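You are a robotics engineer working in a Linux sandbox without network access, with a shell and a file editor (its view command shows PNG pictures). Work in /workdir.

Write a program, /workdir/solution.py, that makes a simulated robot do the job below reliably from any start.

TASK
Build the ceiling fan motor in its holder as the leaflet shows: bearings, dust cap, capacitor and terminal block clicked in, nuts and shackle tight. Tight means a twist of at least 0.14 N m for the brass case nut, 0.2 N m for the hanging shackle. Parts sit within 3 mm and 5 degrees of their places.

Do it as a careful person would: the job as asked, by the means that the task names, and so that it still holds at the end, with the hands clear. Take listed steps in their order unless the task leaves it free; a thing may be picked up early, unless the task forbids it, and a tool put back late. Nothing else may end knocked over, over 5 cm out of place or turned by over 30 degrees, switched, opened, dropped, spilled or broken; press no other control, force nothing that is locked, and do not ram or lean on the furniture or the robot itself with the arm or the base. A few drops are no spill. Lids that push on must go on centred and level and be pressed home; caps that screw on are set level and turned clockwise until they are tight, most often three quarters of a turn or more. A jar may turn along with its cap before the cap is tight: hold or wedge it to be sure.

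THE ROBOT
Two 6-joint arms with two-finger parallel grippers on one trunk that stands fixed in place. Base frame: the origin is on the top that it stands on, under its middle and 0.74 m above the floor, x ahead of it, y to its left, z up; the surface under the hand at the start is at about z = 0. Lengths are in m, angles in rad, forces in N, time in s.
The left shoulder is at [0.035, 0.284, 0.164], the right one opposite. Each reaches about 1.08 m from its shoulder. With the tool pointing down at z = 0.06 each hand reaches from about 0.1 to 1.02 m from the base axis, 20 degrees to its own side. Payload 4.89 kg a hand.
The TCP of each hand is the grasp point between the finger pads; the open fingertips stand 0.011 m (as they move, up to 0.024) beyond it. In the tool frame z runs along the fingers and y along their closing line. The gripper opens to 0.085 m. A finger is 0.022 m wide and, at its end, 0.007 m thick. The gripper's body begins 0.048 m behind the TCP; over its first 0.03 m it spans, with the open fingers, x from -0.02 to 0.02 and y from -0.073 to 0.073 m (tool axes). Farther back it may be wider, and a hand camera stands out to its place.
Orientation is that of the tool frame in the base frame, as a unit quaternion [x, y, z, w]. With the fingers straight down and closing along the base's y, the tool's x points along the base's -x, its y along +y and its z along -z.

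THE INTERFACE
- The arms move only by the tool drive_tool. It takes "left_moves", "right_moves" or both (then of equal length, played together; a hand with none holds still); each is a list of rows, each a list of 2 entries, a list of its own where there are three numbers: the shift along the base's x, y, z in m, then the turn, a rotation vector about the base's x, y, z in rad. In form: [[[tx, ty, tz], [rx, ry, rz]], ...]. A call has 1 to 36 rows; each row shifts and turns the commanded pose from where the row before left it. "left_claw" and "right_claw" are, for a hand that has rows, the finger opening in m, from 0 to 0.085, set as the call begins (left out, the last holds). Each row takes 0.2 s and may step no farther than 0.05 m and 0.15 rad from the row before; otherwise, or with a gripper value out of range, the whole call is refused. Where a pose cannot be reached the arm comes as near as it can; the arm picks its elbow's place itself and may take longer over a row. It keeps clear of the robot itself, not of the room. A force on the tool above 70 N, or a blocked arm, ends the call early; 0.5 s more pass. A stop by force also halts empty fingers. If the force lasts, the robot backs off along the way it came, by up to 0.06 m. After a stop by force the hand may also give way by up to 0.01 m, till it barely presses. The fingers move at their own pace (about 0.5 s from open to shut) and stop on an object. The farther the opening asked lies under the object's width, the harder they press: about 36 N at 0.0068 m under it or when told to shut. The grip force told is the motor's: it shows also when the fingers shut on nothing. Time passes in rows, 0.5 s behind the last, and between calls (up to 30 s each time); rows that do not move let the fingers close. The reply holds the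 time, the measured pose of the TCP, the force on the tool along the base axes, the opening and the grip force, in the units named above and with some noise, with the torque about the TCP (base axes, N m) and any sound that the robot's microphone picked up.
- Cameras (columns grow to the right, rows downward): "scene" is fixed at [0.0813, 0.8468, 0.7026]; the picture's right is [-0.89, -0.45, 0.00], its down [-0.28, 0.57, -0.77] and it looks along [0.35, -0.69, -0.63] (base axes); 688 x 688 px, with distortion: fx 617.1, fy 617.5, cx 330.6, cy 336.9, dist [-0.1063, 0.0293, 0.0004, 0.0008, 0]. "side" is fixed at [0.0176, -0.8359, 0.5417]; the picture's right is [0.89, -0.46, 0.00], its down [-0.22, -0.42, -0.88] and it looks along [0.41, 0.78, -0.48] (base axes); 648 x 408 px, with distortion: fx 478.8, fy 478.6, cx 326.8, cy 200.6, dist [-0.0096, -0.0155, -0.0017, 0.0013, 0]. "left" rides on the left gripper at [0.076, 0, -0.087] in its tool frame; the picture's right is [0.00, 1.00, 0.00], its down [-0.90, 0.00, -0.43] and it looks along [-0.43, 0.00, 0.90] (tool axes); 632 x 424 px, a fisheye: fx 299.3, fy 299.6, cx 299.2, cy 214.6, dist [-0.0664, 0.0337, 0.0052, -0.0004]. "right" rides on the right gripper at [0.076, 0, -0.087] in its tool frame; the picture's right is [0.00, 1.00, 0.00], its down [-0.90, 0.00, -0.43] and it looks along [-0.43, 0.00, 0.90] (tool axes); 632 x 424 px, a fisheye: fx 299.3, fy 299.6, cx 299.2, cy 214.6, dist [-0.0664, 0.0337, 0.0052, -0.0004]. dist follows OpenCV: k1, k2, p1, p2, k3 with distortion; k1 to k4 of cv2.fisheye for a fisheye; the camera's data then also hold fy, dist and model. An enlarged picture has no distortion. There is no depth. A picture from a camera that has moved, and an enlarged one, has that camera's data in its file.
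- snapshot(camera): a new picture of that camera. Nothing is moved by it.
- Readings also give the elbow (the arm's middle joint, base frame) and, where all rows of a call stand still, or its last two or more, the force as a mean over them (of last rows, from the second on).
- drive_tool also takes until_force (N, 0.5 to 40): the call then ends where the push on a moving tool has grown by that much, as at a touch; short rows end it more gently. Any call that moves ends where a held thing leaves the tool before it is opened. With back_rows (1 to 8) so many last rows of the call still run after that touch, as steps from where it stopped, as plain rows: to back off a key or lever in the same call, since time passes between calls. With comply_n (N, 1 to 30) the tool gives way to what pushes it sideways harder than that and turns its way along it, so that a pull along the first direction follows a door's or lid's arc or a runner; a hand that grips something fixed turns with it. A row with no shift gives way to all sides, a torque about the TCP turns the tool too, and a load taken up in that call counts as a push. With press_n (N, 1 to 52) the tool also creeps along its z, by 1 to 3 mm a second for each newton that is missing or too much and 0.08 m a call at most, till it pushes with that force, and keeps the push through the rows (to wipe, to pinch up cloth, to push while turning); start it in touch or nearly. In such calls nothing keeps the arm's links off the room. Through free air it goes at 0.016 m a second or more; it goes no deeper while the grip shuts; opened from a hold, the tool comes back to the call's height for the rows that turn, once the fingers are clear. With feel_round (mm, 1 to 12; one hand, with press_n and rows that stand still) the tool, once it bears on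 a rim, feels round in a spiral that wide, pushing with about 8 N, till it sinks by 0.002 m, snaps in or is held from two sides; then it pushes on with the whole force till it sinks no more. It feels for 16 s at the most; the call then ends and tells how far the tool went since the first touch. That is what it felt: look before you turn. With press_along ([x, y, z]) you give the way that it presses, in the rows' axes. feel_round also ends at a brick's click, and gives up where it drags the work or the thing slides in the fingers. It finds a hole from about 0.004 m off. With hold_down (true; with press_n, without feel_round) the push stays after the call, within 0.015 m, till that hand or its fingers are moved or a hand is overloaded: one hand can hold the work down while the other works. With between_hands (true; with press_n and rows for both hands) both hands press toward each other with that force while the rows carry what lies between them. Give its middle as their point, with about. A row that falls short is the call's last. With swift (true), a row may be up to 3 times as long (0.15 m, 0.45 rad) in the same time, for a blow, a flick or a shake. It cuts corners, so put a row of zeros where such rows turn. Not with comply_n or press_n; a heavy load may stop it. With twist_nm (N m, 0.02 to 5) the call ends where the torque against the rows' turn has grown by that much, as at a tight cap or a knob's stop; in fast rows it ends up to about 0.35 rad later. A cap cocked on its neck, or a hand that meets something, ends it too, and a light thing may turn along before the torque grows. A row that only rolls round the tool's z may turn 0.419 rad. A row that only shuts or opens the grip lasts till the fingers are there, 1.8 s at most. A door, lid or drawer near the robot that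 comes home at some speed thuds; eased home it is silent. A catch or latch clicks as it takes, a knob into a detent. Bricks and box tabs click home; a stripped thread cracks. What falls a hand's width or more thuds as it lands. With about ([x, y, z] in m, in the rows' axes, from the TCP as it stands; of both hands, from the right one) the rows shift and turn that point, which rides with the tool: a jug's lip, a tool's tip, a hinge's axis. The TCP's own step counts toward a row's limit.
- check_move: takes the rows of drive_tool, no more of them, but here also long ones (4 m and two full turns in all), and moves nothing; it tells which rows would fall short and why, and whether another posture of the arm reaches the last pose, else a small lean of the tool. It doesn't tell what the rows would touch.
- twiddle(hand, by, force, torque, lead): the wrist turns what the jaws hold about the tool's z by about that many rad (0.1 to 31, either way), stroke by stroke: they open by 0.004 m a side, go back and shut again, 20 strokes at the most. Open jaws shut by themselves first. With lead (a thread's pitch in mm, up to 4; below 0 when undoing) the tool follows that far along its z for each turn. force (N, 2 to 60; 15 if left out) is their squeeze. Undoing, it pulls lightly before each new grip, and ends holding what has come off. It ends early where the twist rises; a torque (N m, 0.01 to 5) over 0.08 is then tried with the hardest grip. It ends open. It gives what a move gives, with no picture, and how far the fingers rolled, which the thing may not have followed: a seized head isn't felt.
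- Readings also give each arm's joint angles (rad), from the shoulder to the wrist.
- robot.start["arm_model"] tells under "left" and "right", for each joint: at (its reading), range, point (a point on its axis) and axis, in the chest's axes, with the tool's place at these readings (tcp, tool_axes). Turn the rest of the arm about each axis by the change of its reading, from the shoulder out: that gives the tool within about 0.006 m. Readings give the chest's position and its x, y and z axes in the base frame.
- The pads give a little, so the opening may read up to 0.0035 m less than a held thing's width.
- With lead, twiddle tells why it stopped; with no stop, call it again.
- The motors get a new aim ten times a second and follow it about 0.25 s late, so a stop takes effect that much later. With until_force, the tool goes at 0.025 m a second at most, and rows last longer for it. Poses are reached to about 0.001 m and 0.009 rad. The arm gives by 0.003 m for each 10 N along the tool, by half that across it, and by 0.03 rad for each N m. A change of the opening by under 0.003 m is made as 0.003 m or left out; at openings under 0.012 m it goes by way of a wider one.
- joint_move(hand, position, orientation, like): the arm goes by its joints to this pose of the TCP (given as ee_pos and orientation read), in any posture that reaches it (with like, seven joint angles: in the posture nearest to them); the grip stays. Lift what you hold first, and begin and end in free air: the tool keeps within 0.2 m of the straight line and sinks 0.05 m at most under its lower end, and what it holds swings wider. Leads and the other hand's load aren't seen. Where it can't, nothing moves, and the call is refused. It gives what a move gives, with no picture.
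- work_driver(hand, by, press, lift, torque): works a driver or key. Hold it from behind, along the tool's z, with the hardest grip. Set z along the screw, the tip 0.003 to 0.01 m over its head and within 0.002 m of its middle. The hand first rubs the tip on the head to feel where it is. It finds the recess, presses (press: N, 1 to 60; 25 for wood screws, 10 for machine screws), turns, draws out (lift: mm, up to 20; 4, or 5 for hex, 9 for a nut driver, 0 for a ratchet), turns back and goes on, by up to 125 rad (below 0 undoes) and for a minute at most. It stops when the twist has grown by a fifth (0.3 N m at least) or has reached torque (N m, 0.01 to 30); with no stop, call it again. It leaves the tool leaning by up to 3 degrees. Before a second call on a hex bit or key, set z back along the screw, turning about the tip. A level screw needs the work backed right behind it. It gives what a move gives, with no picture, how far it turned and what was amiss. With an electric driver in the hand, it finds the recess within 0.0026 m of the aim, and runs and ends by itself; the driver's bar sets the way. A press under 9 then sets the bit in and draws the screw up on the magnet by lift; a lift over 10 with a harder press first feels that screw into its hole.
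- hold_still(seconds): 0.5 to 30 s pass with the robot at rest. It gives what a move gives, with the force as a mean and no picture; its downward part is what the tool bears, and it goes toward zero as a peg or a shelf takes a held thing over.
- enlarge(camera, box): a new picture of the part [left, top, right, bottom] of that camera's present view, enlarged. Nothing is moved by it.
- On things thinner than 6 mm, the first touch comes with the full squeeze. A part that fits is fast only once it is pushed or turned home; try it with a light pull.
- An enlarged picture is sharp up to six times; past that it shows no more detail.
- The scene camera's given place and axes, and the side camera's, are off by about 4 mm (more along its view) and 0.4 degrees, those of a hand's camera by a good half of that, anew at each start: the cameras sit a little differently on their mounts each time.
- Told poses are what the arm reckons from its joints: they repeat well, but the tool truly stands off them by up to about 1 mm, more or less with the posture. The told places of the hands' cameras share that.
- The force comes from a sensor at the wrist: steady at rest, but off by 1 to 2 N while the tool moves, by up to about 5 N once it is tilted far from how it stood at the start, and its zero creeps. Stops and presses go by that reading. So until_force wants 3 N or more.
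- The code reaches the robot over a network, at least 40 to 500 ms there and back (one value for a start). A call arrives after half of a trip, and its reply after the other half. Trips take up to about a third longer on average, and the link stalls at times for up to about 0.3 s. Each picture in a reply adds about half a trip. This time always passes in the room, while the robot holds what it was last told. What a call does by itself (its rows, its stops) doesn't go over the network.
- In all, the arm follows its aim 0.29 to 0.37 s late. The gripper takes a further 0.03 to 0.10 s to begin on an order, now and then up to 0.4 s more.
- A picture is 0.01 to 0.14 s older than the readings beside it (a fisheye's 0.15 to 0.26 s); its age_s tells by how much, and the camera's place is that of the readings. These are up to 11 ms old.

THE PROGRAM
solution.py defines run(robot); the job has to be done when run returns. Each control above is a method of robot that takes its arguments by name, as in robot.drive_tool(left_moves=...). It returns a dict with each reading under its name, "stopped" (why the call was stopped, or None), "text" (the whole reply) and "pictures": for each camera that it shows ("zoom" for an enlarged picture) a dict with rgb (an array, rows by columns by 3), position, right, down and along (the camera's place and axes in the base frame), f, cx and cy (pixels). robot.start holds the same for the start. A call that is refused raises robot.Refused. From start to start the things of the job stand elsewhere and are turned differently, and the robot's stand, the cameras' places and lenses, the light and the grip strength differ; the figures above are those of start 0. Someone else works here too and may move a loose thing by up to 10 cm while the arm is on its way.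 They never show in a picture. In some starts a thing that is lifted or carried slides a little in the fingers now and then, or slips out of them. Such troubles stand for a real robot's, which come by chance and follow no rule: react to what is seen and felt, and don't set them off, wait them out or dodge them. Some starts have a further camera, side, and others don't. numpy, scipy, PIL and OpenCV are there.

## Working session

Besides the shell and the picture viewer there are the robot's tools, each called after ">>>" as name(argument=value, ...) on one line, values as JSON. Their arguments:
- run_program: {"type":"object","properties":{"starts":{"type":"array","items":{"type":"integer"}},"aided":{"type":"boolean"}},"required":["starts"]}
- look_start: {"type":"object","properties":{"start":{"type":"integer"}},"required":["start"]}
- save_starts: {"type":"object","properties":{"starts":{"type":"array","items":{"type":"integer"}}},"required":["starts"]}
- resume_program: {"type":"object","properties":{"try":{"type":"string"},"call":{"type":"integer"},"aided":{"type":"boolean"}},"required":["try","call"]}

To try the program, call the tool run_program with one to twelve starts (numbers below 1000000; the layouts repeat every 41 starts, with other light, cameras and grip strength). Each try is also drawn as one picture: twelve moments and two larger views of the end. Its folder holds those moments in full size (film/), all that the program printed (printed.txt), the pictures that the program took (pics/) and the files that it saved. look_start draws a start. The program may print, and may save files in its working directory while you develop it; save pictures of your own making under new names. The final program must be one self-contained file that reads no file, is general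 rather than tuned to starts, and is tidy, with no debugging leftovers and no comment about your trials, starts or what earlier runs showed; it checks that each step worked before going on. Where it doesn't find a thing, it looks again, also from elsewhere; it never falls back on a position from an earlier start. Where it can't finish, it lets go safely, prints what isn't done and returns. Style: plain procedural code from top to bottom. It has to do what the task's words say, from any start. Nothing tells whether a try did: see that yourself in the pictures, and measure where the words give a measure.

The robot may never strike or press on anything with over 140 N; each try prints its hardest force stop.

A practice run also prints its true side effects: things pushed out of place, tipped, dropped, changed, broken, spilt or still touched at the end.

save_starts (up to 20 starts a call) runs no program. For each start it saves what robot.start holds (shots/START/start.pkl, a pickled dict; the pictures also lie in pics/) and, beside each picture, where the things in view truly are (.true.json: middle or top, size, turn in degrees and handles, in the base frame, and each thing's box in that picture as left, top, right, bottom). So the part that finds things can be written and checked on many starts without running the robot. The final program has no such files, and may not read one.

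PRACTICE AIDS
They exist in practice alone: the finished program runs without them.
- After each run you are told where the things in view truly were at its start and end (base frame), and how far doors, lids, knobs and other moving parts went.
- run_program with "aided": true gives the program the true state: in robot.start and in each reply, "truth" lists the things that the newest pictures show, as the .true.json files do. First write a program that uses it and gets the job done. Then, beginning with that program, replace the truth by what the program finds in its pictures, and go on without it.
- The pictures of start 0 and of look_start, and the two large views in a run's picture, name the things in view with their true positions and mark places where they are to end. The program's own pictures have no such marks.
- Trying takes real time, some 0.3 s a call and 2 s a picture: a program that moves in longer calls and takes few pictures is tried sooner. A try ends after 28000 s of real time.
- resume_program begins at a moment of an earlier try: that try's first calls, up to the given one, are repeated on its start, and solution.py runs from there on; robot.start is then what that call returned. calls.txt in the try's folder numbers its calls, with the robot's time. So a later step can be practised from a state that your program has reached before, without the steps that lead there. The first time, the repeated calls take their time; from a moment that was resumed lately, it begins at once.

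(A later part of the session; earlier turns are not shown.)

>>> run_program(starts=[102,103,104,105,106,107,108,109,110,111,112,113])

```text
start 102: the program ran to its end; ended at 2581 s after 1302 calls; force stops 0; side effects: none; picture: runs/063_start102/film.png
truly, at the start (base frame, m): bright rotor ring middle [0.531, 0.452, 0.01], turned -58.0 degrees; rewound stator middle [0.087, -0.124, 0.078], turned -1.0 degrees; brass spacer middle [0.449, 0.058, 0.007], turned -3.0 degrees; small copper-brown cover middle [0.39, 0.23, 0.019], turned -90.0 degrees; case washer middle [0.398, -0.27, 0.021], turned -90.0 degrees; case washer middle [0.398, -0.316, 0.021], turned -90.0 degrees; case washer middle [0.398, -0.362, 0.021], turned -90.0 degrees; blue carrier plate middle [0.071, 0.218, 0.014], turned -125.0 degrees; black rubber sleeve middle [0.349, -0.424, 0.014], turned 156.0 degrees; copper-brown canopy middle [0.231, 0.201, 0.034], turned -130.0 degrees; red-sealed bearing middle [0.279, -0.215, 0.005], turned 11.0 degrees; brass case nut middle [0.211, 0.03, 0.01], turned -64.0 degrees; brass case nut middle [0.536, -0.263, 0.021], turned 31.0 degrees; brass case nut middle [0.22, -0.381, 0.01], turned 120.0 degrees; blue-sealed bearing middle [0.529, -0.247, 0.006], turned 101.0 degrees; steel dust cap middle [0.203, -0.281, 0.006], turned -79.0 degrees
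truly, at the end (base frame, m): bright rotor ring middle [0.315, 0.028, 0.044], turned -134.0 degrees; rewound stator middle [0.315, 0.028, 0.099], turned 97.0 degrees; brass spacer middle [0.315, 0.028, 0.067], turned -15.0 degrees; small copper-brown cover middle [0.315, 0.028, 0.063], turned -90.0 degrees; case washer middle [0.278, -0.034, 0.05], turned 63.0 degrees; case washer middle [0.279, 0.092, 0.05], turned 109.0 degrees; case washer middle [0.388, 0.028, 0.05], turned 179.0 degrees; blue carrier plate middle [0.315, 0.028, 0.108], turned 88.0 degrees; black rubber sleeve middle [0.315, 0.028, 0.135], turned 12.0 degrees; copper-brown canopy middle [0.315, 0.028, 0.128], turned 49.0 degrees; red-sealed bearing middle [0.315, 0.029, 0.026], turned 46.0 degrees; brass case nut middle [0.278, -0.034, 0.065], turned -138.0 degrees; brass case nut middle [0.278, 0.092, 0.065], turned 156.0 degrees; brass case nut middle [0.388, 0.028, 0.065], turned -10.0 degrees; blue-sealed bearing middle [0.315, 0.028, 0.08], turned -153.0 degrees; steel dust cap middle [0.315, 0.028, 0.083], turned -116.0 degrees
The red bearing is fitted.
The rotor ring is fitted.
The stator is fitted.
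A step went wrong: the right hand stopped on its way: stopped in row 6 (right hand): the held thing left the tool; the commanded pose is now the measured one.
The spacer is fitted.
A step went wrong: the left hand stopped on its way: stopped in row 5 (left hand): the held thing left the tool; the commanded pose is now the measured one.
The cover is fitted.
The washer is fitted.
The washer is fitted.
The washer is fitted.
The nut is fitted, tight at 0.23 N m.
The nut is fitted, tight at 0.24 N m.
The nut is fitted, tight at 0.23 N m.
The blue bearing is fitted.
The dust cap is fitted.
The carrier plate is fitted.
The terminal block is fitted.
The capacitor is fitted.
The sleeve is fitted.
The canopy is fitted.
A step went wrong: the shackle has left the fingers.
The shackle is fitted, tight at 0.29 N m.
The motor is built.

start 103: the program ran to its end; ended at 2385 s after 1298 calls; force stops 0; side effects: none; picture: runs/063_start103/film.png
truly, at the start (base frame, m): bright rotor ring middle [0.437, 0.344, 0.01], turned -89.0 degrees; rewound stator middle [0.453, -0.204, 0.082], turned -96.0 degrees; brass spacer middle [0.547, -0.331, 0.007], turned 115.0 degrees; small copper-brown cover middle [0.44, 0.18, 0.019], turned -90.0 degrees; case washer middle [0.428, -0.31, 0.021], turned -90.0 degrees; case washer middle [0.428, -0.356, 0.021], turned -90.0 degrees; case washer middle [0.428, -0.402, 0.021], turned -90.0 degrees; blue carrier plate middle [0.231, 0.308, 0.014], turned 48.0 degrees; black rubber sleeve middle [0.264, -0.339, 0.014], turned 67.0 degrees; copper-brown canopy middle [0.149, -0.05, 0.034], turned -143.0 degrees; red-sealed bearing middle [0.212, -0.381, 0.005], turned -65.0 degrees; brass case nut middle [0.266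, -0.231, 0.01], turned 156.0 degrees; brass case nut middle [0.29, -0.4, 0.01], turned -53.0 degrees; brass case nut middle [0.246, -0.458, 0.01], turned -166.0 degrees; blue-sealed bearing middle [0.297, -0.286, 0.006], turned -149.0 degrees; steel dust cap middle [0.267, -0.174, 0.006], turned 104.0 degrees
truly, at the end (base frame, m): bright rotor ring middle [0.365, -0.02, 0.044], turned 132.0 degrees; rewound stator middle [0.365, -0.021, 0.099], turned -84.0 degrees; brass spacer middle [0.365, -0.021, 0.067], turned 85.0 degrees; small copper-brown cover middle [0.365, -0.021, 0.063], turned 29.0 degrees; case washer middle [0.438, -0.022, 0.05], turned -180.0 degrees; case washer middle [0.327, -0.083, 0.05], turned -132.0 degrees; case washer middle [0.33, 0.043, 0.05], turned 126.0 degrees; blue carrier plate middle [0.365, -0.021, 0.108], turned 180.0 degrees; black rubber sleeve middle [0.365, -0.021, 0.135], turned -176.0 degrees; copper-brown canopy middle [0.365, -0.021, 0.128], turned 140.0 degrees; red-sealed bearing middle [0.365, -0.021, 0.026], turned -36.0 degrees; brass case nut middle [0.328, -0.083, 0.065], turned -158.0 degrees; brass case nut middle [0.438, -0.022, 0.065], turned -78.0 degrees; brass case nut middle [0.329, 0.043, 0.065], turned -171.0 degrees; blue-sealed bearing middle [0.365, -0.021, 0.08], turned -98.0 degrees; steel dust cap middle [0.365, -0.021, 0.083], turned 166.0 degrees
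The red bearing is fitted.
The rotor ring is fitted.
The stator is fitted.
The spacer is fitted.
The cover is fitted.
The washer is fitted.
The washer is fitted.
The washer is fitted.
The nut is fitted, tight at 0.19 N m.
The nut is fitted, tight at 0.19 N m.
The nut is fitted, tight at 0.16 N m.
The blue bearing is fitted.
The dust cap is fitted.
The carrier plate is fitted.
The terminal block is fitted.
The capacitor is fitted.
A step went wrong: the sleeve has been moved.
The sleeve is fitted.
The canopy is fitted.
The shackle is fitted, tight at 0.28 N m.
The motor is built.

start 104: the program ran to its end; ended at 2121 s after 1161 calls; force stops 0; side effects: none; picture: runs/063_start104/film.png
truly, at the start (base frame, m): bright rotor ring middle [0.598, 0.346, 0.01], turned -55.0 degrees; rewound stator middle [0.443, -0.241, 0.082], turned -67.0 degrees; brass spacer middle [0.201, -0.208, 0.007], turned 138.0 degrees; small copper-brown cover middle [0.427, 0.137, 0.019], turned -91.0 degrees; case washer middle [0.398, -0.405, 0.021], turned -89.0 degrees; case washer middle [0.399, -0.451, 0.021], turned -89.0 degrees; case washer middle [0.4, -0.497, 0.021], turned -89.0 degrees; blue carrier plate middle [0.202, -0.112, 0.014], turned -121.0 degrees; black rubber sleeve middle [0.206, -0.328, 0.014], turned 143.0 degrees; copper-brown canopy middle [0.268, 0.125, 0.034], turned -72.0 degrees; red-sealed bearing middle [0.655, -0.374, 0.005], turned -173.0 degrees; brass case nut middle [0.203, -0.279, 0.01], turned 117.0 degrees; brass case nut middle [0.303, -0.435, 0.01], turned -64.0 degrees; brass case nut middle [0.54, -0.371, 0.01], turned -97.0 degrees; blue-sealed bearing middle [0.262, -0.273, 0.006], turned -173.0 degrees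; steel dust cap middle [0.204, -0.392, 0.006], turned -170.0 degrees
truly, at the end (base frame, m): bright rotor ring middle [0.366, -0.071, 0.044], turned 2.0 degrees; rewound stator middle [0.365, -0.071, 0.099], turned -112.0 degrees; brass spacer middle [0.365, -0.071, 0.067], turned 10.0 degrees; small copper-brown cover middle [0.365, -0.071, 0.063], turned 149.0 degrees; case washer middle [0.328, -0.134, 0.05], turned -129.0 degrees; case washer middle [0.33, -0.007, 0.05], turned -58.0 degrees; case washer middle [0.439, -0.072, 0.05], turned -177.0 degrees; blue carrier plate middle [0.365, -0.071, 0.108], turned 26.0 degrees; black rubber sleeve middle [0.365, -0.071, 0.135], turned 7.0 degrees; copper-brown canopy middle [0.366, -0.071, 0.128], turned 93.0 degrees; red-sealed bearing middle [0.366, -0.071, 0.026], turned -108.0 degrees; brass case nut middle [0.33, -0.007, 0.065], turned -174.0 degrees; brass case nut middle [0.439, -0.072, 0.065], turned 87.0 degrees; brass case nut middle [0.328, -0.133, 0.065], turned -121.0 degrees; blue-sealed bearing middle [0.365, -0.071, 0.08], turned 135.0 degrees; steel dust cap middle [0.366, -0.071, 0.083], turned -140.0 degrees
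The red bearing is fitted.
The rotor ring is fitted.
The stator is fitted.
The spacer is fitted.
The cover is fitted.
The washer is fitted.
The washer is fitted.
The washer is fitted.
The nut is fitted, tight at 0.26 N m.
The nut is fitted, tight at 0.25 N m.
The nut is fitted, tight at 0.23 N m.
The blue bearing is fitted.
The dust cap is fitted.
The carrier plate is fitted.
The terminal block is fitted.
The capacitor is fitted.
The sleeve is fitted.
The canopy is fitted.
The shackle is fitted, tight at 0.31 N m.
The motor is built.

start 105: the program ran to its end; ended at 2157 s after 1088 calls; force stops 0; side effects: none; picture: runs/063_start105/film.png
truly, at the start (base frame, m): bright rotor ring middle [0.567, 0.443, 0.01], turned 105.0 degrees; rewound stator middle [0.454, -0.139, 0.082], turned -97.0 degrees; brass spacer middle [0.271, -0.284, 0.007], turned 138.0 degrees; small copper-brown cover middle [0.409, 0.247, 0.019], turned -102.0 degrees; case washer middle [0.438, -0.259, 0.021], turned -90.0 degrees; case washer middle [0.438, -0.305, 0.021], turned -90.0 degrees; case washer middle [0.438, -0.351, 0.021], turned -90.0 degrees; blue carrier plate middle [0.188, 0.271, 0.014], turned -115.0 degrees; black rubber sleeve middle [0.342, -0.426, 0.014], turned -44.0 degrees; copper-brown canopy middle [0.152, 0.074, 0.034], turned 141.0 degrees; red-sealed bearing middle [0.131, -0.258, 0.005], turned -127.0 degrees; brass case nut middle [0.308, -0.144, 0.01], turned -108.0 degrees; brass case nut middle [0.531, -0.269, 0.01], turned -112.0 degrees; brass case nut middle [0.222, -0.33, 0.01], turned 40.0 degrees; blue-sealed bearing middle [0.477, -0.462, 0.006], turned -179.0 degrees; steel dust cap middle [0.312, -0.208,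 0.006], turned -109.0 degrees
truly, at the end (base frame, m): bright rotor ring middle [0.365, 0.031, 0.044], turned -83.0 degrees; rewound stator middle [0.365, 0.03, 0.099], turned -13.0 degrees; brass spacer middle [0.365, 0.031, 0.067], turned 172.0 degrees; small copper-brown cover middle [0.365, 0.03, 0.063], turned -91.0 degrees; case washer middle [0.328, -0.032, 0.05], turned -112.0 degrees; case washer middle [0.438, 0.029, 0.05], turned 178.0 degrees; case washer middle [0.33, 0.094, 0.05], turned -63.0 degrees; blue carrier plate middle [0.188, 0.271, 0.014], turned -115.0 degrees; black rubber sleeve middle [0.342, -0.426, 0.014], turned -44.0 degrees; copper-brown canopy middle [0.152, 0.074, 0.034], turned 141.0 degrees; red-sealed bearing middle [0.365, 0.03, 0.026], turned -137.0 degrees; brass case nut middle [0.336, -0.13, 0.01], turned -90.0 degrees; brass case nut middle [0.33, 0.094, 0.065], turned 172.0 degrees; brass case nut middle [0.438, 0.029, 0.065], turned 67.0 degrees; blue-sealed bearing middle [0.477, -0.462, 0.006], turned -179.0 degrees; steel dust cap middle [0.312, -0.208, 0.006], turned -109.0 degrees
A step went wrong: the right hand stopped on its way: stopped in row 6 (right hand): the held thing left the tool; the commanded pose is now the measured one.
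The red bearing is fitted.
The rotor ring is fitted.
The stator is fitted.
The spacer is fitted.
The cover is fitted.
The washer is fitted.
The washer is fitted.
The washer is fitted.
A step went wrong: something lies in the way.
A step went wrong: the right hand stopped on its way: stopped in row 19 (right hand): the held thing left the tool; the commanded pose is now the measured one.
A step went wrong: the right hand stopped on its way: stopped in row 27 (right hand): the held thing left the tool; the commanded pose is now the measured one.
The nut is fitted, tight at 0.23 N m.
The nut is fitted, tight at 0.21 N m.
A step went wrong: the fingers have no room at the nut.
A step went wrong: the fingers have no room at the nut.
A step went wrong: the fingers have no room at the nut.
A step went wrong: the fingers have no room at the nut.
A step went wrong: the fingers have no room at the nut.
A step went wrong: the fingers have no room at the nut.
A step went wrong: the fingers have no room at the nut.
A step went wrong: the fingers have no room at the nut.
Stopped, because the fingers have no room at the nut. Not fitted: nut, blue bearing, dust cap, carrier plate, terminal block, capacitor, sleeve, canopy, shackle.

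start 106: the program ran to its end; ended at 2560 s after 1317 calls; force stops 0; side effects: none; picture: runs/063_start106/film.png
truly, at the start (base frame, m): bright rotor ring middle [0.5, 0.419, 0.01], turned 81.0 degrees; rewound stator middle [0.391, -0.213, 0.082], turned -86.0 degrees; brass spacer middle [0.429, -0.46, 0.007], turned 29.0 degrees; small copper-brown cover middle [0.41, 0.229, 0.019], turned -88.0 degrees; case washer middle [0.438, -0.309, 0.021], turned -90.0 degrees; case washer middle [0.438, -0.355, 0.021], turned -90.0 degrees; case washer middle [0.438, -0.401, 0.021], turned -90.0 degrees; blue carrier plate middle [0.175, 0.229, 0.014], turned 90.0 degrees; black rubber sleeve middle [0.342, -0.328, 0.009], turned -97.0 degrees; copper-brown canopy middle [0.146, -0.022, 0.034], turned -12.0 degrees; red-sealed bearing middle [0.559, -0.312, 0.005], turned -81.0 degrees; brass case nut middle [0.396, -0.398, 0.022], turned -143.0 degrees; brass case nut middle [0.549, -0.375, 0.01], turned 2.0 degrees; brass case nut middle [0.247, -0.424, 0.01], turned -178.0 degrees; blue-sealed bearing middle [0.117, -0.229, 0.006], turned -87.0 degrees; steel dust cap middle [0.272, -0.166, 0.006], turned 12.0 degrees
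truly, at the end (base frame, m): bright rotor ring middle [0.364, -0.021, 0.044], turned -1.0 degrees; rewound stator middle [0.364, -0.021, 0.099], turned -159.0 degrees; brass spacer middle [0.364, -0.021, 0.067], turned -1.0 degrees; small copper-brown cover middle [0.364, -0.021, 0.063], turned 29.0 degrees; case washer middle [0.437, -0.022, 0.05], turned 180.0 degrees; case washer middle [0.327, -0.083, 0.05], turned 36.0 degrees; case washer middle [0.329, 0.044, 0.05], turned 97.0 degrees; blue carrier plate middle [0.364, -0.021, 0.108], turned -45.0 degrees; black rubber sleeve middle [0.364, -0.021, 0.135], turned -136.0 degrees; copper-brown canopy middle [0.364, -0.021, 0.128], turned 103.0 degrees; red-sealed bearing middle [0.364, -0.021, 0.026], turned 35.0 degrees; brass case nut middle [0.329, 0.043, 0.065], turned 178.0 degrees; brass case nut middle [0.437, -0.022, 0.065], turned 123.0 degrees; brass case nut middle [0.327, -0.083, 0.065], turned -176.0 degrees; blue-sealed bearing middle [0.364, -0.021, 0.08], turned -78.0 degrees; steel dust cap middle [0.364, -0.021, 0.083], turned 66.0 degrees
The red bearing is fitted.
The rotor ring is fitted.
A step went wrong: the stator does not go in.
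The stator is fitted.
The spacer is fitted.
A step went wrong: the left hand stopped on its way: stopped in row 6 (left hand): the held thing left the tool; the commanded pose is now the measured one.
The cover is fitted.
The washer is fitted.
The washer is fitted.
The washer is fitted.
The nut is fitted, tight at 0.18 N m.
A step went wrong: the nut has been moved.
The nut is fitted, tight at 0.18 N m.
The nut is fitted, tight at 0.18 N m.
The blue bearing is fitted.
The dust cap is fitted.
The carrier plate is fitted.
The terminal block is fitted.
The capacitor is fitted.
The sleeve is fitted.
The canopy is fitted.
The shackle is fitted, tight at 0.29 N m.
The motor is built.

start 107: the program ran to its end; ended at 2366 s after 1378 calls; force stops 0; side effects: none; picture: runs/063_start107/film.png
truly, at the start (base frame, m): bright rotor ring middle [0.574, 0.435, 0.01], turned -5.0 degrees; rewound stator middle [0.449, -0.191, 0.082], turned -100.0 degrees; brass spacer middle [0.384, -0.358, 0.019], turned -90.0 degrees; small copper-brown cover middle [0.394, 0.193, 0.019], turned -9.0 degrees; case washer middle [0.438, -0.309, 0.021], turned -90.0 degrees; case washer middle [0.438, -0.355, 0.021], turned -90.0 degrees; case washer middle [0.438, -0.401, 0.021], turned -90.0 degrees; blue carrier plate middle [0.141, 0.266, 0.014], turned 170.0 degrees; black rubber sleeve middle [0.548, -0.302, 0.014], turned 89.0 degrees; copper-brown canopy middle [0.102, 0.066, 0.034], turned 87.0 degrees; red-sealed bearing middle [0.248, 0.112, 0.005], turned -105.0 degrees; brass case nut middle [0.487, -0.096, 0.01], turned -167.0 degrees; brass case nut middle [0.322, -0.249, 0.01], turned 86.0 degrees; brass case nut middle [0.263, -0.36, 0.01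], turned -146.0 degrees; blue-sealed bearing middle [0.183, -0.099, 0.006], turned -116.0 degrees; steel dust cap middle [0.266, -0.284, 0.006], turned 138.0 degrees
truly, at the end (base frame, m): bright rotor ring middle [0.365, -0.02, 0.044], turned -110.0 degrees; rewound stator middle [0.366, -0.02, 0.099], turned -124.0 degrees; brass spacer middle [0.366, -0.02, 0.067], turned -130.0 degrees; small copper-brown cover middle [0.366, -0.02, 0.063], turned -91.0 degrees; case washer middle [0.439, -0.021, 0.05], turned -8.0 degrees; case washer middle [0.328, -0.082, 0.05], turned 68.0 degrees; black rubber sleeve middle [0.366, -0.021, 0.135], turned 43.0 degrees; copper-brown canopy middle [0.366, -0.02, 0.128], turned -26.0 degrees; red-sealed bearing middle [0.366, -0.02, 0.026], turned 22.0 degrees; brass case nut middle [0.439, -0.021, 0.065], turned -38.0 degrees; brass case nut middle [0.328, -0.083, 0.065], turned 159.0 degrees; brass case nut middle [0.33, 0.044, 0.065], turned -134.0 degrees; steel dust cap middle [0.366, -0.02, 0.082], turned -165.0 degrees; white can capacitor middle [0.381, -0.001, 0.118], turned 19.0 degrees; terminal block middle [0.35, -0.039, 0.105], turned 50.0 degrees; hanging shackle middle [0.366, -0.02, 0.189], turned 49.0 degrees
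The red bearing is fitted.
The rotor ring is fitted.
The stator is fitted.
The spacer is fitted.
The cover is fitted.
The washer is fitted.
The washer is fitted.
The washer is fitted.
A step went wrong: the right hand stopped on its way: stopped in row 22 (right hand): the held thing left the tool; the commanded pose is now the measured one.
The nut is fitted, tight at 0.23 N m.
The nut is fitted, tight at 0.23 N m.
A step went wrong: the nut has been moved.
The nut is fitted, tight at 0.23 N m.
A step went wrong: the right hand stopped on its way: stopped in row 7 (right hand): the held thing left the tool; the commanded pose is now the measured one.
The blue bearing is fitted.
A step went wrong: the right hand stopped on its way: stopped in row 5 (right hand): the held thing left the tool; the commanded pose is now the measured one.
The dust cap is fitted.
The carrier plate is fitted.
The terminal block is fitted.
The capacitor is fitted.
The sleeve is fitted.
The canopy is fitted.
The shackle is fitted, tight at 0.28 N m.
The motor is built.

start 108: the program ran to its end; ended at 2612 s after 1186 calls; force stops 0; side effects: none; picture: runs/063_start108/film.png
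truly, at the start (base frame, m): bright rotor ring middle [0.559, 0.154, 0.01], turned 21.0 degrees; rewound stator middle [0.403, -0.393, 0.082], turned -73.0 degrees; brass spacer middle [0.399, -0.696, 0.007], turned 59.0 degrees; small copper-brown cover middle [0.379, -0.025, 0.019], turned -90.0 degrees; case washer middle [0.421, -0.502, 0.021], turned -86.0 degrees; case washer middle [0.424, -0.548, 0.021], turned -86.0 degrees; case washer middle [0.427, -0.594, 0.021], turned -86.0 degrees; blue carrier plate middle [0.185, 0.03, 0.014], turned 43.0 degrees; black rubber sleeve middle [0.484, -0.266, 0.014], turned 90.0 degrees; copper-brown canopy middle [0.119, -0.132, 0.034], turned -135.0 degrees; red-sealed bearing middle [0.161, -0.265, 0.005], turned 72.0 degrees; brass case nut middle [0.351, -0.698, 0.01], turned -143.0 degrees; brass case nut middle [0.182, -0.304, 0.01], turned 167.0 degrees; brass case nut middle [0.346, -0.659, 0.01], turned 178.0 degrees; blue-sealed bearing middle [0.559, -0.558, 0.006], turned 158.0 degrees; steel dust cap middle [0.272, -0.355, 0.006], turned -16.0 degrees
truly, at the end (base frame, m): bright rotor ring middle [0.366, -0.219, 0.044], turned 65.0 degrees; rewound stator middle [0.366, -0.219, 0.099], turned -156.0 degrees; brass spacer middle [0.366, -0.219, 0.067], turned -33.0 degrees; small copper-brown cover middle [0.366, -0.219, 0.063], turned 29.0 degrees; case washer middle [0.438, -0.219, 0.05], turned -39.0 degrees; case washer middle [0.328, -0.282, 0.05], turned 56.0 degrees; case washer middle [0.33, -0.155, 0.05], turned -55.0 degrees; blue carrier plate middle [0.366, -0.219, 0.108], turned -40.0 degrees; black rubber sleeve middle [0.366, -0.22, 0.135], turned 107.0 degrees; copper-brown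 canopy middle [0.366, -0.22, 0.128], turned 67.0 degrees; red-sealed bearing middle [0.365, -0.219, 0.026], turned -2.0 degrees; brass case nut middle [0.438, -0.22, 0.065], turned -127.0 degrees; brass case nut middle [0.33, -0.155, 0.065], turned -156.0 degrees; brass case nut middle [0.328, -0.281, 0.065], turned -90.0 degrees; blue-sealed bearing middle [0.366, -0.219, 0.08], turned -36.0 degrees; steel dust cap middle [0.366, -0.219, 0.083], turned 53.0 degrees
The red bearing is fitted.
The rotor ring is fitted.
The stator is fitted.
The spacer is fitted.
The cover is fitted.
The washer is fitted.
The washer is fitted.
The washer is fitted.
The nut is fitted, tight at 0.23 N m.
A step went wrong: the right hand stopped on its way: stopped in row 35 (right hand): the held thing left the tool; the commanded pose is now the measured one.
The nut is fitted, tight at 0.24 N m.
The nut is fitted, tight at 0.23 N m.
The blue bearing is fitted.
The dust cap is fitted.
The carrier plate is fitted.
The terminal block is fitted.
The capacitor is fitted.
The sleeve is fitted.
The canopy is fitted.
The shackle is fitted, tight at 0.28 N m.
The motor is built.

start 109: the program ran to its end; ended at 3247 s after 1664 calls; force stops 0; side effects: none; picture: runs/063_start109/film.png
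truly, at the start (base frame, m): bright rotor ring middle [0.599, 0.378, 0.01], turned -22.0 degrees; rewound stator middle [0.453, -0.182, 0.082], turned -82.0 degrees; brass spacer middle [0.327, -0.383, 0.007], turned 24.0 degrees; small copper-brown cover middle [0.423, 0.186, 0.019], turned -103.0 degrees; case washer middle [0.433, -0.306, 0.021], turned -88.0 degrees; case washer middle [0.435, -0.352, 0.021], turned -88.0 degrees; case washer middle [0.437, -0.398, 0.021], turned -88.0 degrees; blue carrier plate middle [0.257, 0.285, 0.014], turned -92.0 degrees; black rubber sleeve middle [0.257, -0.314, 0.014], turned -109.0 degrees; copper-brown canopy middle [0.174, -0.004, 0.034], turned 29.0 degrees; red-sealed bearing middle [0.486, -0.005, 0.005], turned -119.0 degrees; brass case nut middle [0.236, -0.395, 0.01], turned -30.0 degrees; brass case nut middle [0.521, -0.287, 0.01], turned 156.0 degrees; brass case nut middle [0.349, -0.153, 0.01], turned 55.0 degrees; blue-sealed bearing middle [0.282, -0.484, 0.006], turned -36.0 degrees; steel dust cap middle [0.316, -0.216, 0.006], turned -166.0 degrees
truly, at the end (base frame, m): bright rotor ring middle [0.365, -0.02, 0.044], turned 46.0 degrees; rewound stator middle [0.365, -0.02, 0.099], turned -125.0 degrees; brass spacer middle [0.365, -0.02, 0.067], turned -102.0 degrees; small copper-brown cover middle [0.365, -0.02, 0.063], turned -91.0 degrees; case washer middle [0.438, -0.022, 0.05], turned -26.0 degrees; case washer middle [0.329, 0.044, 0.05], turned -66.0 degrees; case washer middle [0.327, -0.083, 0.05], turned -125.0 degrees; blue carrier plate middle [0.365, -0.02, 0.108], turned 135.0 degrees; black rubber sleeve middle [0.365, -0.02, 0.135], turned -115.0 degrees; copper-brown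 canopy middle [0.365, -0.02, 0.128], turned -163.0 degrees; red-sealed bearing middle [0.364, -0.02, 0.026], turned -99.0 degrees; brass case nut middle [0.437, -0.021, 0.065], turned 3.0 degrees; brass case nut middle [0.327, -0.083, 0.065], turned -116.0 degrees; brass case nut middle [0.329, 0.044, 0.065], turned -160.0 degrees; blue-sealed bearing middle [0.365, -0.02, 0.08], turned 120.0 degrees; steel dust cap middle [0.365, -0.02, 0.082], turned -128.0 degrees
The red bearing is fitted.
The rotor ring is fitted.
The stator is fitted.
The spacer is fitted.
The cover is fitted.
A step went wrong: the washer has left the fingers.
A step went wrong: the right hand stopped on its way: stopped in row 8 (right hand): the held thing left the tool; the commanded pose is now the measured one.
A step went wrong: the fingers missed the washer.
The washer is fitted.
The washer is fitted.
The washer is fitted.
A step went wrong: the right hand stopped on its way: stopped in row 5 (right hand): the held thing left the tool; the commanded pose is now the measured one.
A step went wrong: the nut has been moved.
A step went wrong: the right hand stopped on its way: stopped in row 7 (right hand): the held thing left the tool; the commanded pose is now the measured one.
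The nut is fitted, tight at 0.22 N m.
A step went wrong: the right hand stopped on its way: stopped in row 15 (right hand): the held thing left the tool; the commanded pose is now the measured one.
The nut is fitted, tight at 0.21 N m.
A step went wrong: the right hand stopped on its way: stopped in row 18 (right hand): the held thing left the tool; the commanded pose is now the measured one.
The nut is fitted, tight at 0.22 N m.
The blue bearing is fitted.
The dust cap is fitted.
The carrier plate is fitted.
The terminal block is fitted.
The capacitor is fitted.
The sleeve is fitted.
The canopy is fitted.
The shackle is fitted, tight at 0.29 N m.
The motor is built.

start 110: the program ran to its end; ended at 2492 s after 1321 calls; force stops 0; side effects: none; picture: runs/063_start110/film.png
truly, at the start (base frame, m): bright rotor ring middle [0.6, 0.287, 0.01], turned 179.0 degrees; rewound stator middle [0.441, -0.196, 0.082], turned -87.0 degrees; brass spacer middle [0.496, -0.477, 0.007], turned -106.0 degrees; small copper-brown cover middle [0.418, 0.177, 0.019], turned -89.0 degrees; case washer middle [0.438, -0.294, 0.021], turned -92.0 degrees; case washer middle [0.436, -0.34, 0.021], turned -92.0 degrees; case washer middle [0.435, -0.386, 0.021], turned -92.0 degrees; blue carrier plate middle [0.29, 0.362, 0.014], turned -63.0 degrees; black rubber sleeve middle [0.222, -0.4, 0.014], turned 1.0 degrees; copper-brown canopy middle [0.176, 0.159, 0.034], turned -129.0 degrees; red-sealed bearing middle [0.265, -0.306, 0.005], turned 155.0 degrees; brass case nut middle [0.245, -0.227, 0.01], turned 178.0 degrees; brass case nut middle [0.336, -0.437, 0.01], turned -50.0 degrees; brass case nut middle [0.307, -0.166, 0.01], turned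 38.0 degrees; blue-sealed bearing middle [0.154, -0.027, 0.006], turned -144.0 degrees; steel dust cap middle [0.382, -0.485, 0.006], turned 141.0 degrees
truly, at the end (base frame, m): bright rotor ring middle [0.366, -0.019, 0.044], turned -175.0 degrees; rewound stator middle [0.366, -0.019, 0.099], turned 153.0 degrees; brass spacer middle [0.366, -0.019, 0.067], turned -176.0 degrees; small copper-brown cover middle [0.366, -0.019, 0.063], turned 29.0 degrees; case washer middle [0.439, -0.021, 0.05], turned 7.0 degrees; case washer middle [0.331, 0.044, 0.05], turned 107.0 degrees; case washer middle [0.328, -0.082, 0.05], turned 67.0 degrees; blue carrier plate middle [0.366, -0.019, 0.108], turned 163.0 degrees; black rubber sleeve middle [0.366, -0.019, 0.135], turned -164.0 degrees; copper-brown canopy middle [0.366, -0.02, 0.128], turned 11.0 degrees; red-sealed bearing middle [0.365, -0.02, 0.026], turned 148.0 degrees; brass case nut middle [0.328, -0.082, 0.065], turned -47.0 degrees; brass case nut middle [0.33, 0.044, 0.065], turned -43.0 degrees; brass case nut middle [0.438, -0.021, 0.065], turned -71.0 degrees; blue-sealed bearing middle [0.366, -0.019, 0.08], turned -103.0 degrees; steel dust cap middle [0.366, -0.019, 0.083], turned -83.0 degrees
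The red bearing is fitted.
The rotor ring is fitted.
The stator is fitted.
The spacer is fitted.
A step went wrong: the left hand stopped on its way: stopped in row 5 (left hand): the held thing left the tool; the commanded pose is now the measured one.
The cover is fitted.
The washer is fitted.
The washer is fitted.
The washer is fitted.
The nut is fitted, tight at 0.17 N m.
The nut is fitted, tight at 0.19 N m.
A step went wrong: the nut has left the fingers.
The nut is fitted, tight at 0.18 N m.
The blue bearing is fitted.
The dust cap is fitted.
The carrier plate is fitted.
The terminal block is fitted.
The capacitor is fitted.
The sleeve is fitted.
The canopy is fitted.
The shackle is fitted, tight at 0.28 N m.
The motor is built.

start 111: the program ran to its end; ended at 3257 s after 1556 calls; force stops 0; side effects: none; picture: runs/063_start111/film.png
truly, at the start (base frame, m): bright rotor ring middle [0.505, 0.306, 0.01], turned 92.0 degrees; rewound stator middle [0.217, -0.482, 0.078], turned 93.0 degrees; brass spacer middle [0.206, -0.305, 0.007], turned 121.0 degrees; small copper-brown cover middle [0.426, 0.08, 0.019], turned -96.0 degrees; case washer middle [0.438, -0.409, 0.021], turned -90.0 degrees; case washer middle [0.438, -0.455, 0.021], turned -90.0 degrees; case washer middle [0.438, -0.501, 0.021], turned -90.0 degrees; blue carrier plate middle [0.217, 0.187, 0.014], turned -134.0 degrees; black rubber sleeve middle [0.323, -0.342, 0.014], turned -94.0 degrees; copper-brown canopy middle [0.175, -0.133, 0.034], turned 56.0 degrees; red-sealed bearing middle [0.205, -0.246, 0.005], turned -114.0 degrees; brass case nut middle [0.523, -0.42, 0.01], turned -156.0 degrees; brass case nut middle [0.481, -0.201, 0.01],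 turned 162.0 degrees; brass case nut middle [0.53, -0.527, 0.01], turned 13.0 degrees; blue-sealed bearing middle [0.192, -0.002, 0.006], turned -10.0 degrees; steel dust cap middle [0.349, -0.274, 0.006], turned 161.0 degrees
truly, at the end (base frame, m): bright rotor ring middle [0.365, -0.119, 0.044], turned 135.0 degrees; rewound stator middle [0.365, -0.119, 0.099], turned 133.0 degrees; brass spacer middle [0.365, -0.119, 0.067], turned -83.0 degrees; small copper-brown cover middle [0.365, -0.119, 0.063], turned -91.0 degrees; case washer middle [0.33, -0.055, 0.05], turned -64.0 degrees; case washer middle [0.328, -0.182, 0.05], turned 59.0 degrees; case washer middle [0.438, -0.12, 0.05], turned 172.0 degrees; blue carrier plate middle [0.365, -0.119, 0.108], turned 69.0 degrees; black rubber sleeve middle [0.366, -0.119, 0.135], turned 73.0 degrees; copper-brown canopy middle [0.365, -0.119, 0.128], turned -94.0 degrees; red-sealed bearing middle [0.365, -0.119, 0.026], turned -127.0 degrees; brass case nut middle [0.438, -0.12, 0.065], turned -8.0 degrees; brass case nut middle [0.328, -0.182, 0.065], turned -82.0 degrees; brass case nut middle [0.33, -0.055, 0.065], turned 98.0 degrees; blue-sealed bearing middle [0.365, -0.119, 0.08], turned -9.0 degrees; steel dust cap middle [0.365, -0.119, 0.083], turned -147.0 degrees
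The red bearing is fitted.
The rotor ring is fitted.
The stator is fitted.
The spacer is fitted.
The cover is fitted.
The washer is fitted.
The washer is fitted.
The washer is fitted.
The nut is fitted, tight at 0.20 N m.
A step went wrong: the right hand stopped on its way: stopped in row 5 (right hand): the held thing left the tool; the commanded pose is now the measured one.
The nut is fitted, tight at 0.21 N m.
The nut is fitted, tight at 0.19 N m.
The blue bearing is fitted.
The dust cap is fitted.
The carrier plate is fitted.
The terminal block is fitted.
The capacitor is fitted.
The sleeve is fitted.
The canopy is fitted.
A step went wrong: the right hand stopped on its way: stopped in row 8 (right hand): the held thing left the tool; the commanded pose is now the measured one.
The shackle is fitted, tight at 0.28 N m.
The motor is built.

start 112: the program ran to its end; ended at 2716 s after 1331 calls; force stops 0; side effects: none; picture: runs/063_start112/film.png
truly, at the start (base frame, m): bright rotor ring middle [0.388, 0.252, 0.01], turned -90.0 degrees; rewound stator middle [0.434, -0.281, 0.082], turned -91.0 degrees; brass spacer middle [0.28, -0.309, 0.007], turned -118.0 degrees; small copper-brown cover middle [0.433, 0.085, 0.019], turned -88.0 degrees; case washer middle [0.448, -0.425, 0.021], turned -103.0 degrees; case washer middle [0.438, -0.47, 0.021], turned -103.0 degrees; case washer middle [0.428, -0.515, 0.021], turned -103.0 degrees; blue carrier plate middle [0.228, 0.209, 0.014], turned -127.0 degrees; black rubber sleeve middle [0.217, -0.31, 0.014], turned 4.0 degrees; copper-brown canopy middle [0.231, 0.084, 0.034], turned 78.0 degrees; red-sealed bearing middle [0.218, -0.106, 0.005], turned -93.0 degrees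; brass case nut middle [0.382, -0.596, 0.01], turned -93.0 degrees; brass case nut middle [0.475, -0.201, 0.01], turned -32.0 degrees; brass case nut middle [0.251, -0.482, 0.01], turned -136.0 degrees; blue-sealed bearing middle [0.581, -0.567, 0.006], turned 155.0 degrees; steel dust cap middle [0.24, -0.441, 0.006], turned 3.0 degrees
truly, at the end (base frame, m): bright rotor ring middle [0.366, -0.119, 0.044], turned -40.0 degrees; rewound stator middle [0.365, -0.119, 0.099], turned 151.0 degrees; brass spacer middle [0.365, -0.119, 0.067], turned 134.0 degrees; small copper-brown cover middle [0.365, -0.119, 0.063], turned 149.0 degrees; case washer middle [0.327, -0.182, 0.05], turned 63.0 degrees; case washer middle [0.33, -0.055, 0.05], turned -68.0 degrees; case washer middle [0.438, -0.121, 0.05], turned -158.0 degrees; blue carrier plate middle [0.365, -0.119, 0.108], turned 50.0 degrees; black rubber sleeve middle [0.366, -0.12, 0.135], turned -122.0 degrees; copper-brown canopy middle [0.366, -0.12, 0.128], turned -38.0 degrees; red-sealed bearing middle [0.365, -0.119, 0.026], turned 106.0 degrees; brass case nut middle [0.327, -0.182, 0.065], turned -132.0 degrees; brass case nut middle [0.438, -0.121, 0.065], turned 0.0 degrees; brass case nut middle [0.33, -0.055, 0.065], turned 127.0 degrees; blue-sealed bearing middle [0.365, -0.119, 0.08], turned -11.0 degrees; steel dust cap middle [0.365, -0.119, 0.082], turned 19.0 degrees
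The red bearing is fitted.
The rotor ring is fitted.
The stator is fitted.
The spacer is fitted.
The cover is fitted.
The washer is fitted.
The washer is fitted.
The washer is fitted.
A step went wrong: the nut has left the fingers.
The nut is fitted, tight at 0.18 N m.
The nut is fitted, tight at 0.19 N m.
The nut is fitted, tight at 0.20 N m.
The blue bearing is fitted.
The dust cap is fitted.
The carrier plate is fitted.
The terminal block is fitted.
A step went wrong: the capacitor has left the fingers.
The capacitor is fitted.
The sleeve is fitted.
The canopy is fitted.
A step went wrong: the shackle has slid in the fingers.
A step went wrong: the shackle has left the fingers.
The shackle is fitted, tight at 0.29 N m.
The motor is built.

start 113: the program ran to its end; ended at 2310 s after 1308 calls; force stops 0; side effects: none; picture: runs/063_start113/film.png
truly, at the start (base frame, m): bright rotor ring middle [0.505, 0.376, 0.01], turned -166.0 degrees; rewound stator middle [0.462, -0.186, 0.082], turned -82.0 degrees; brass spacer middle [0.316, -0.339, 0.019], turned 14.0 degrees; small copper-brown cover middle [0.407, 0.205, 0.019], turned 89.0 degrees; case washer middle [0.438, -0.309, 0.021], turned -90.0 degrees; case washer middle [0.438, -0.355, 0.021], turned -90.0 degrees; case washer middle [0.438, -0.401, 0.021], turned -90.0 degrees; blue carrier plate middle [0.229, 0.381, 0.014], turned 145.0 degrees; black rubber sleeve middle [0.426, -0.449, 0.014], turned 45.0 degrees; copper-brown canopy middle [0.207, 0.082, 0.034], turned -64.0 degrees; red-sealed bearing middle [0.105, -0.296, 0.005], turned 133.0 degrees; brass case nut middle [0.388, -0.264, 0.01], turned 111.0 degrees; brass case nut middle [0.298, -0.466,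 0.01], turned 52.0 degrees; brass case nut middle [0.444, -0.488, 0.01], turned 103.0 degrees; blue-sealed bearing middle [0.345, -0.484, 0.006], turned -45.0 degrees; steel dust cap middle [0.317, -0.353, 0.006], turned -55.0 degrees
truly, at the end (base frame, m): bright rotor ring middle [0.365, -0.019, 0.044], turned 170.0 degrees; rewound stator middle [0.365, -0.019, 0.099], turned -151.0 degrees; brass spacer middle [0.365, -0.019, 0.067], turned -117.0 degrees; small copper-brown cover middle [0.365, -0.019, 0.063], turned 29.0 degrees; case washer middle [0.33, 0.045, 0.05], turned -65.0 degrees; case washer middle [0.328, -0.081, 0.05], turned 66.0 degrees; case washer middle [0.439, -0.02, 0.05], turned -8.0 degrees; blue carrier plate middle [0.365, -0.018, 0.108], turned -74.0 degrees; black rubber sleeve middle [0.365, -0.019, 0.135], turned 29.0 degrees; copper-brown canopy middle [0.365, -0.019, 0.128], turned 115.0 degrees; red-sealed bearing middle [0.365, -0.019, 0.026], turned -73.0 degrees; brass case nut middle [0.33, 0.045, 0.065], turned -63.0 degrees; brass case nut middle [0.328, -0.082, 0.065], turned -87.0 degrees; brass case nut middle [0.438, -0.02, 0.065], turned -78.0 degrees; blue-sealed bearing middle [0.365, -0.019, 0.08], turned -1.0 degrees; steel dust cap middle [0.365, -0.019, 0.082], turned 18.0 degrees
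A step went wrong: the red bearing has been moved.
The red bearing is fitted.
The rotor ring is fitted.
The stator is fitted.
The spacer is fitted.
The cover is fitted.
The washer is fitted.
The washer is fitted.
The washer is fitted.
The nut is fitted, tight at 0.22 N m.
The nut is fitted, tight at 0.19 N m.
The nut is fitted, tight at 0.18 N m.
The blue bearing is fitted.
The dust cap is fitted.
The carrier plate is fitted.
The terminal block is fitted.
The capacitor is fitted.
The sleeve is fitted.
The canopy is fitted.
The shackle is fitted, tight at 0.35 N m.
The motor is built.
```

```bash
cd /workdir; ls runs/063_start105 runs/063_start105/film | head -40; ls runs/063_start105/pics | tail -8; ls runs/063_start105/pics | wc -l; tail -5 runs/063_start105/calls.txt; python3 -c "
import cv2; print(cv2.imread('runs/063_start105/film.png').shape)"
```

```text
runs/063_start105:
calls.txt
film
film.png
pics
printed.txt
solution.py

runs/063_start105/film:
00_0s.png
01_54s.png
02_111s.png
03_204s.png
04_320s.png
05_500s.png
06_759s.png
07_937s.png
08_1154s.png
09_1429s.png
10_1759s.png
11_2157s.png
985_zoom.json
985_zoom.png
989_zoom.json
989_zoom.png
993_zoom.json
993_zoom.png
998_zoom.json
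998_zoom.png
442
1084 2139.1 s enlarge
1085 2146.3 s check_move
1086 2152.5 s drive_tool
1087 2152.8 s check_move
1088 2156.5 s drive_tool
(1000, 1280, 3)
```

View /workdir/runs/063_start105/film.png

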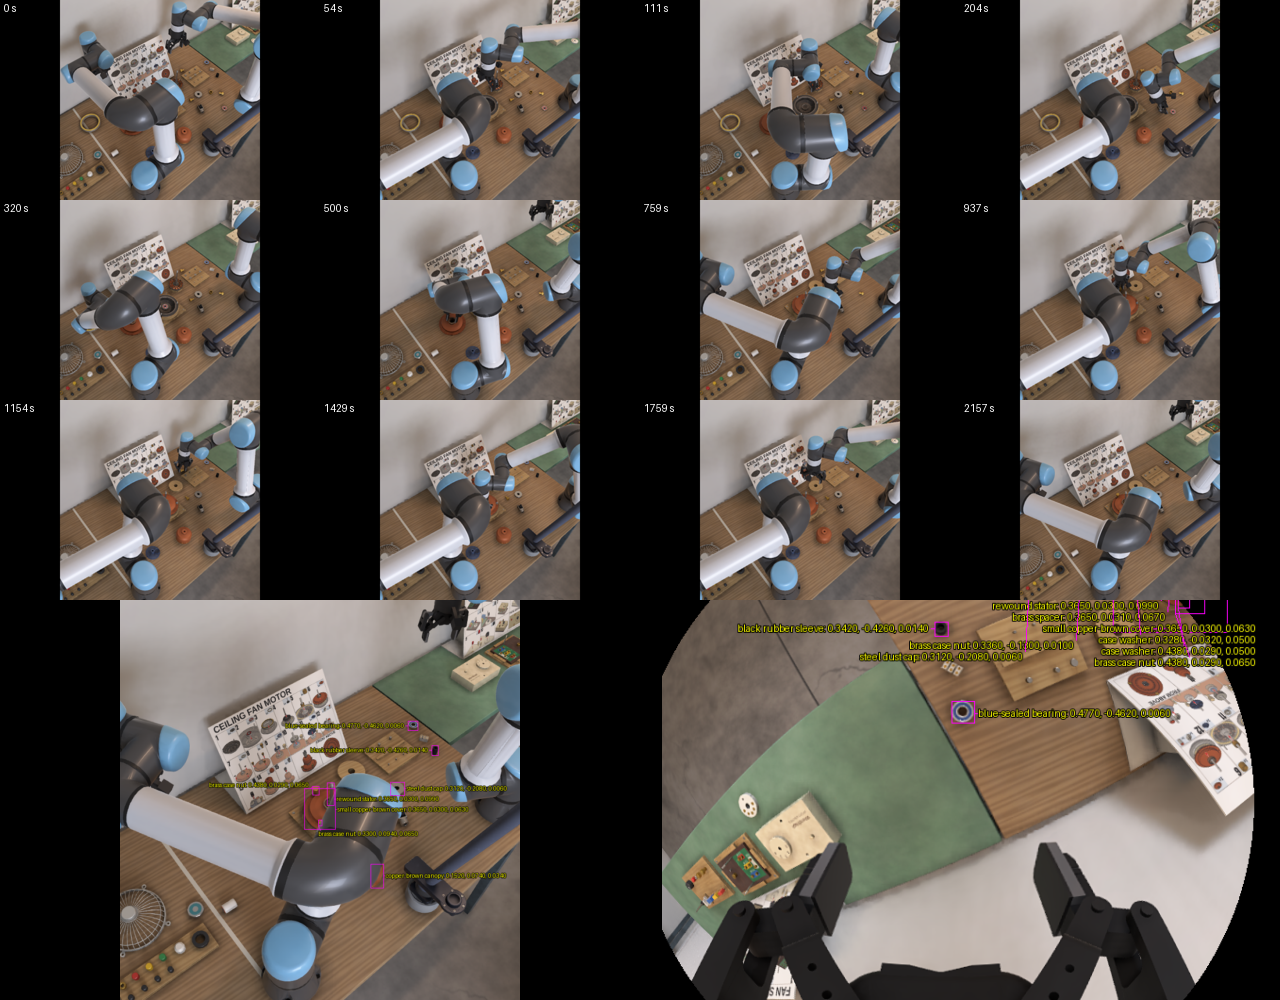

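```bash
cd /workdir && cmp solution.py dev/final_063.py && echo same && wc -l solution.py && python -c "import ast;ast.parse(open('solution.py').read());print('ok')" && ls runs | grep 063 && ls runs/063_start105 && ls runs/063_start105/pics | tail -12 && tail -40 runs/063_start105/printed.txt
```

```text
same
2693 solution.py
ok
063_start102
063_start103
063_start104
063_start105
063_start106
063_start107
063_start108
063_start109
063_start110
063_start111
063_start112
063_start113
calls.txt
film
film.png
pics
printed.txt
solution.py
975_zoom.json
975_zoom.png
981_zoom.json
981_zoom.png
985_zoom.json
985_zoom.png
989_zoom.json
989_zoom.png
993_zoom.json
993_zoom.png
998_zoom.json
998_zoom.png
A step went wrong: the right hand stopped on its way: stopped in row 6 (right hand): the held thing left the tool; the commanded pose is now the measured one.
The red bearing is fitted.
The rotor ring is fitted.
The stator is fitted.
The spacer is fitted.
The cover is fitted.
The washer is fitted.
The washer is fitted.
The washer is fitted.
A step went wrong: something lies in the way.
A step went wrong: the right hand stopped on its way: stopped in row 19 (right hand): the held thing left the tool; the commanded pose is now the measured one.
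A step went wrong: the right hand stopped on its way: stopped in row 27 (right hand): the held thing left the tool; the commanded pose is now the measured one.
The nut is fitted, tight at 0.23 N m.
The nut is fitted, tight at 0.21 N m.
A step went wrong: the fingers have no room at the nut.
A step went wrong: the fingers have no room at the nut.
A step went wrong: the fingers have no room at the nut.
A step went wrong: the fingers have no room at the nut.
A step went wrong: the fingers have no room at the nut.
A step went wrong: the fingers have no room at the nut.
A step went wrong: the fingers have no room at the nut.
A step went wrong: the fingers have no room at the nut.
Stopped, because the fingers have no room at the nut. Not fitted: nut, blue bearing, dust cap, carrier plate, terminal block, capacitor, sleeve, canopy, shackle.
```

```bash
cd /workdir && grep -n "lump" src/*.py
```

```text
src/20_shapes.py:117:        'lump': ([rod(30, 0, 25, 'any')], 4),
src/70_handle.py:171:        W['things'].append(dict(kind='lump', T=frame(moved(T, form_of(thing)['middle']) * (1, 1, 0))))
```

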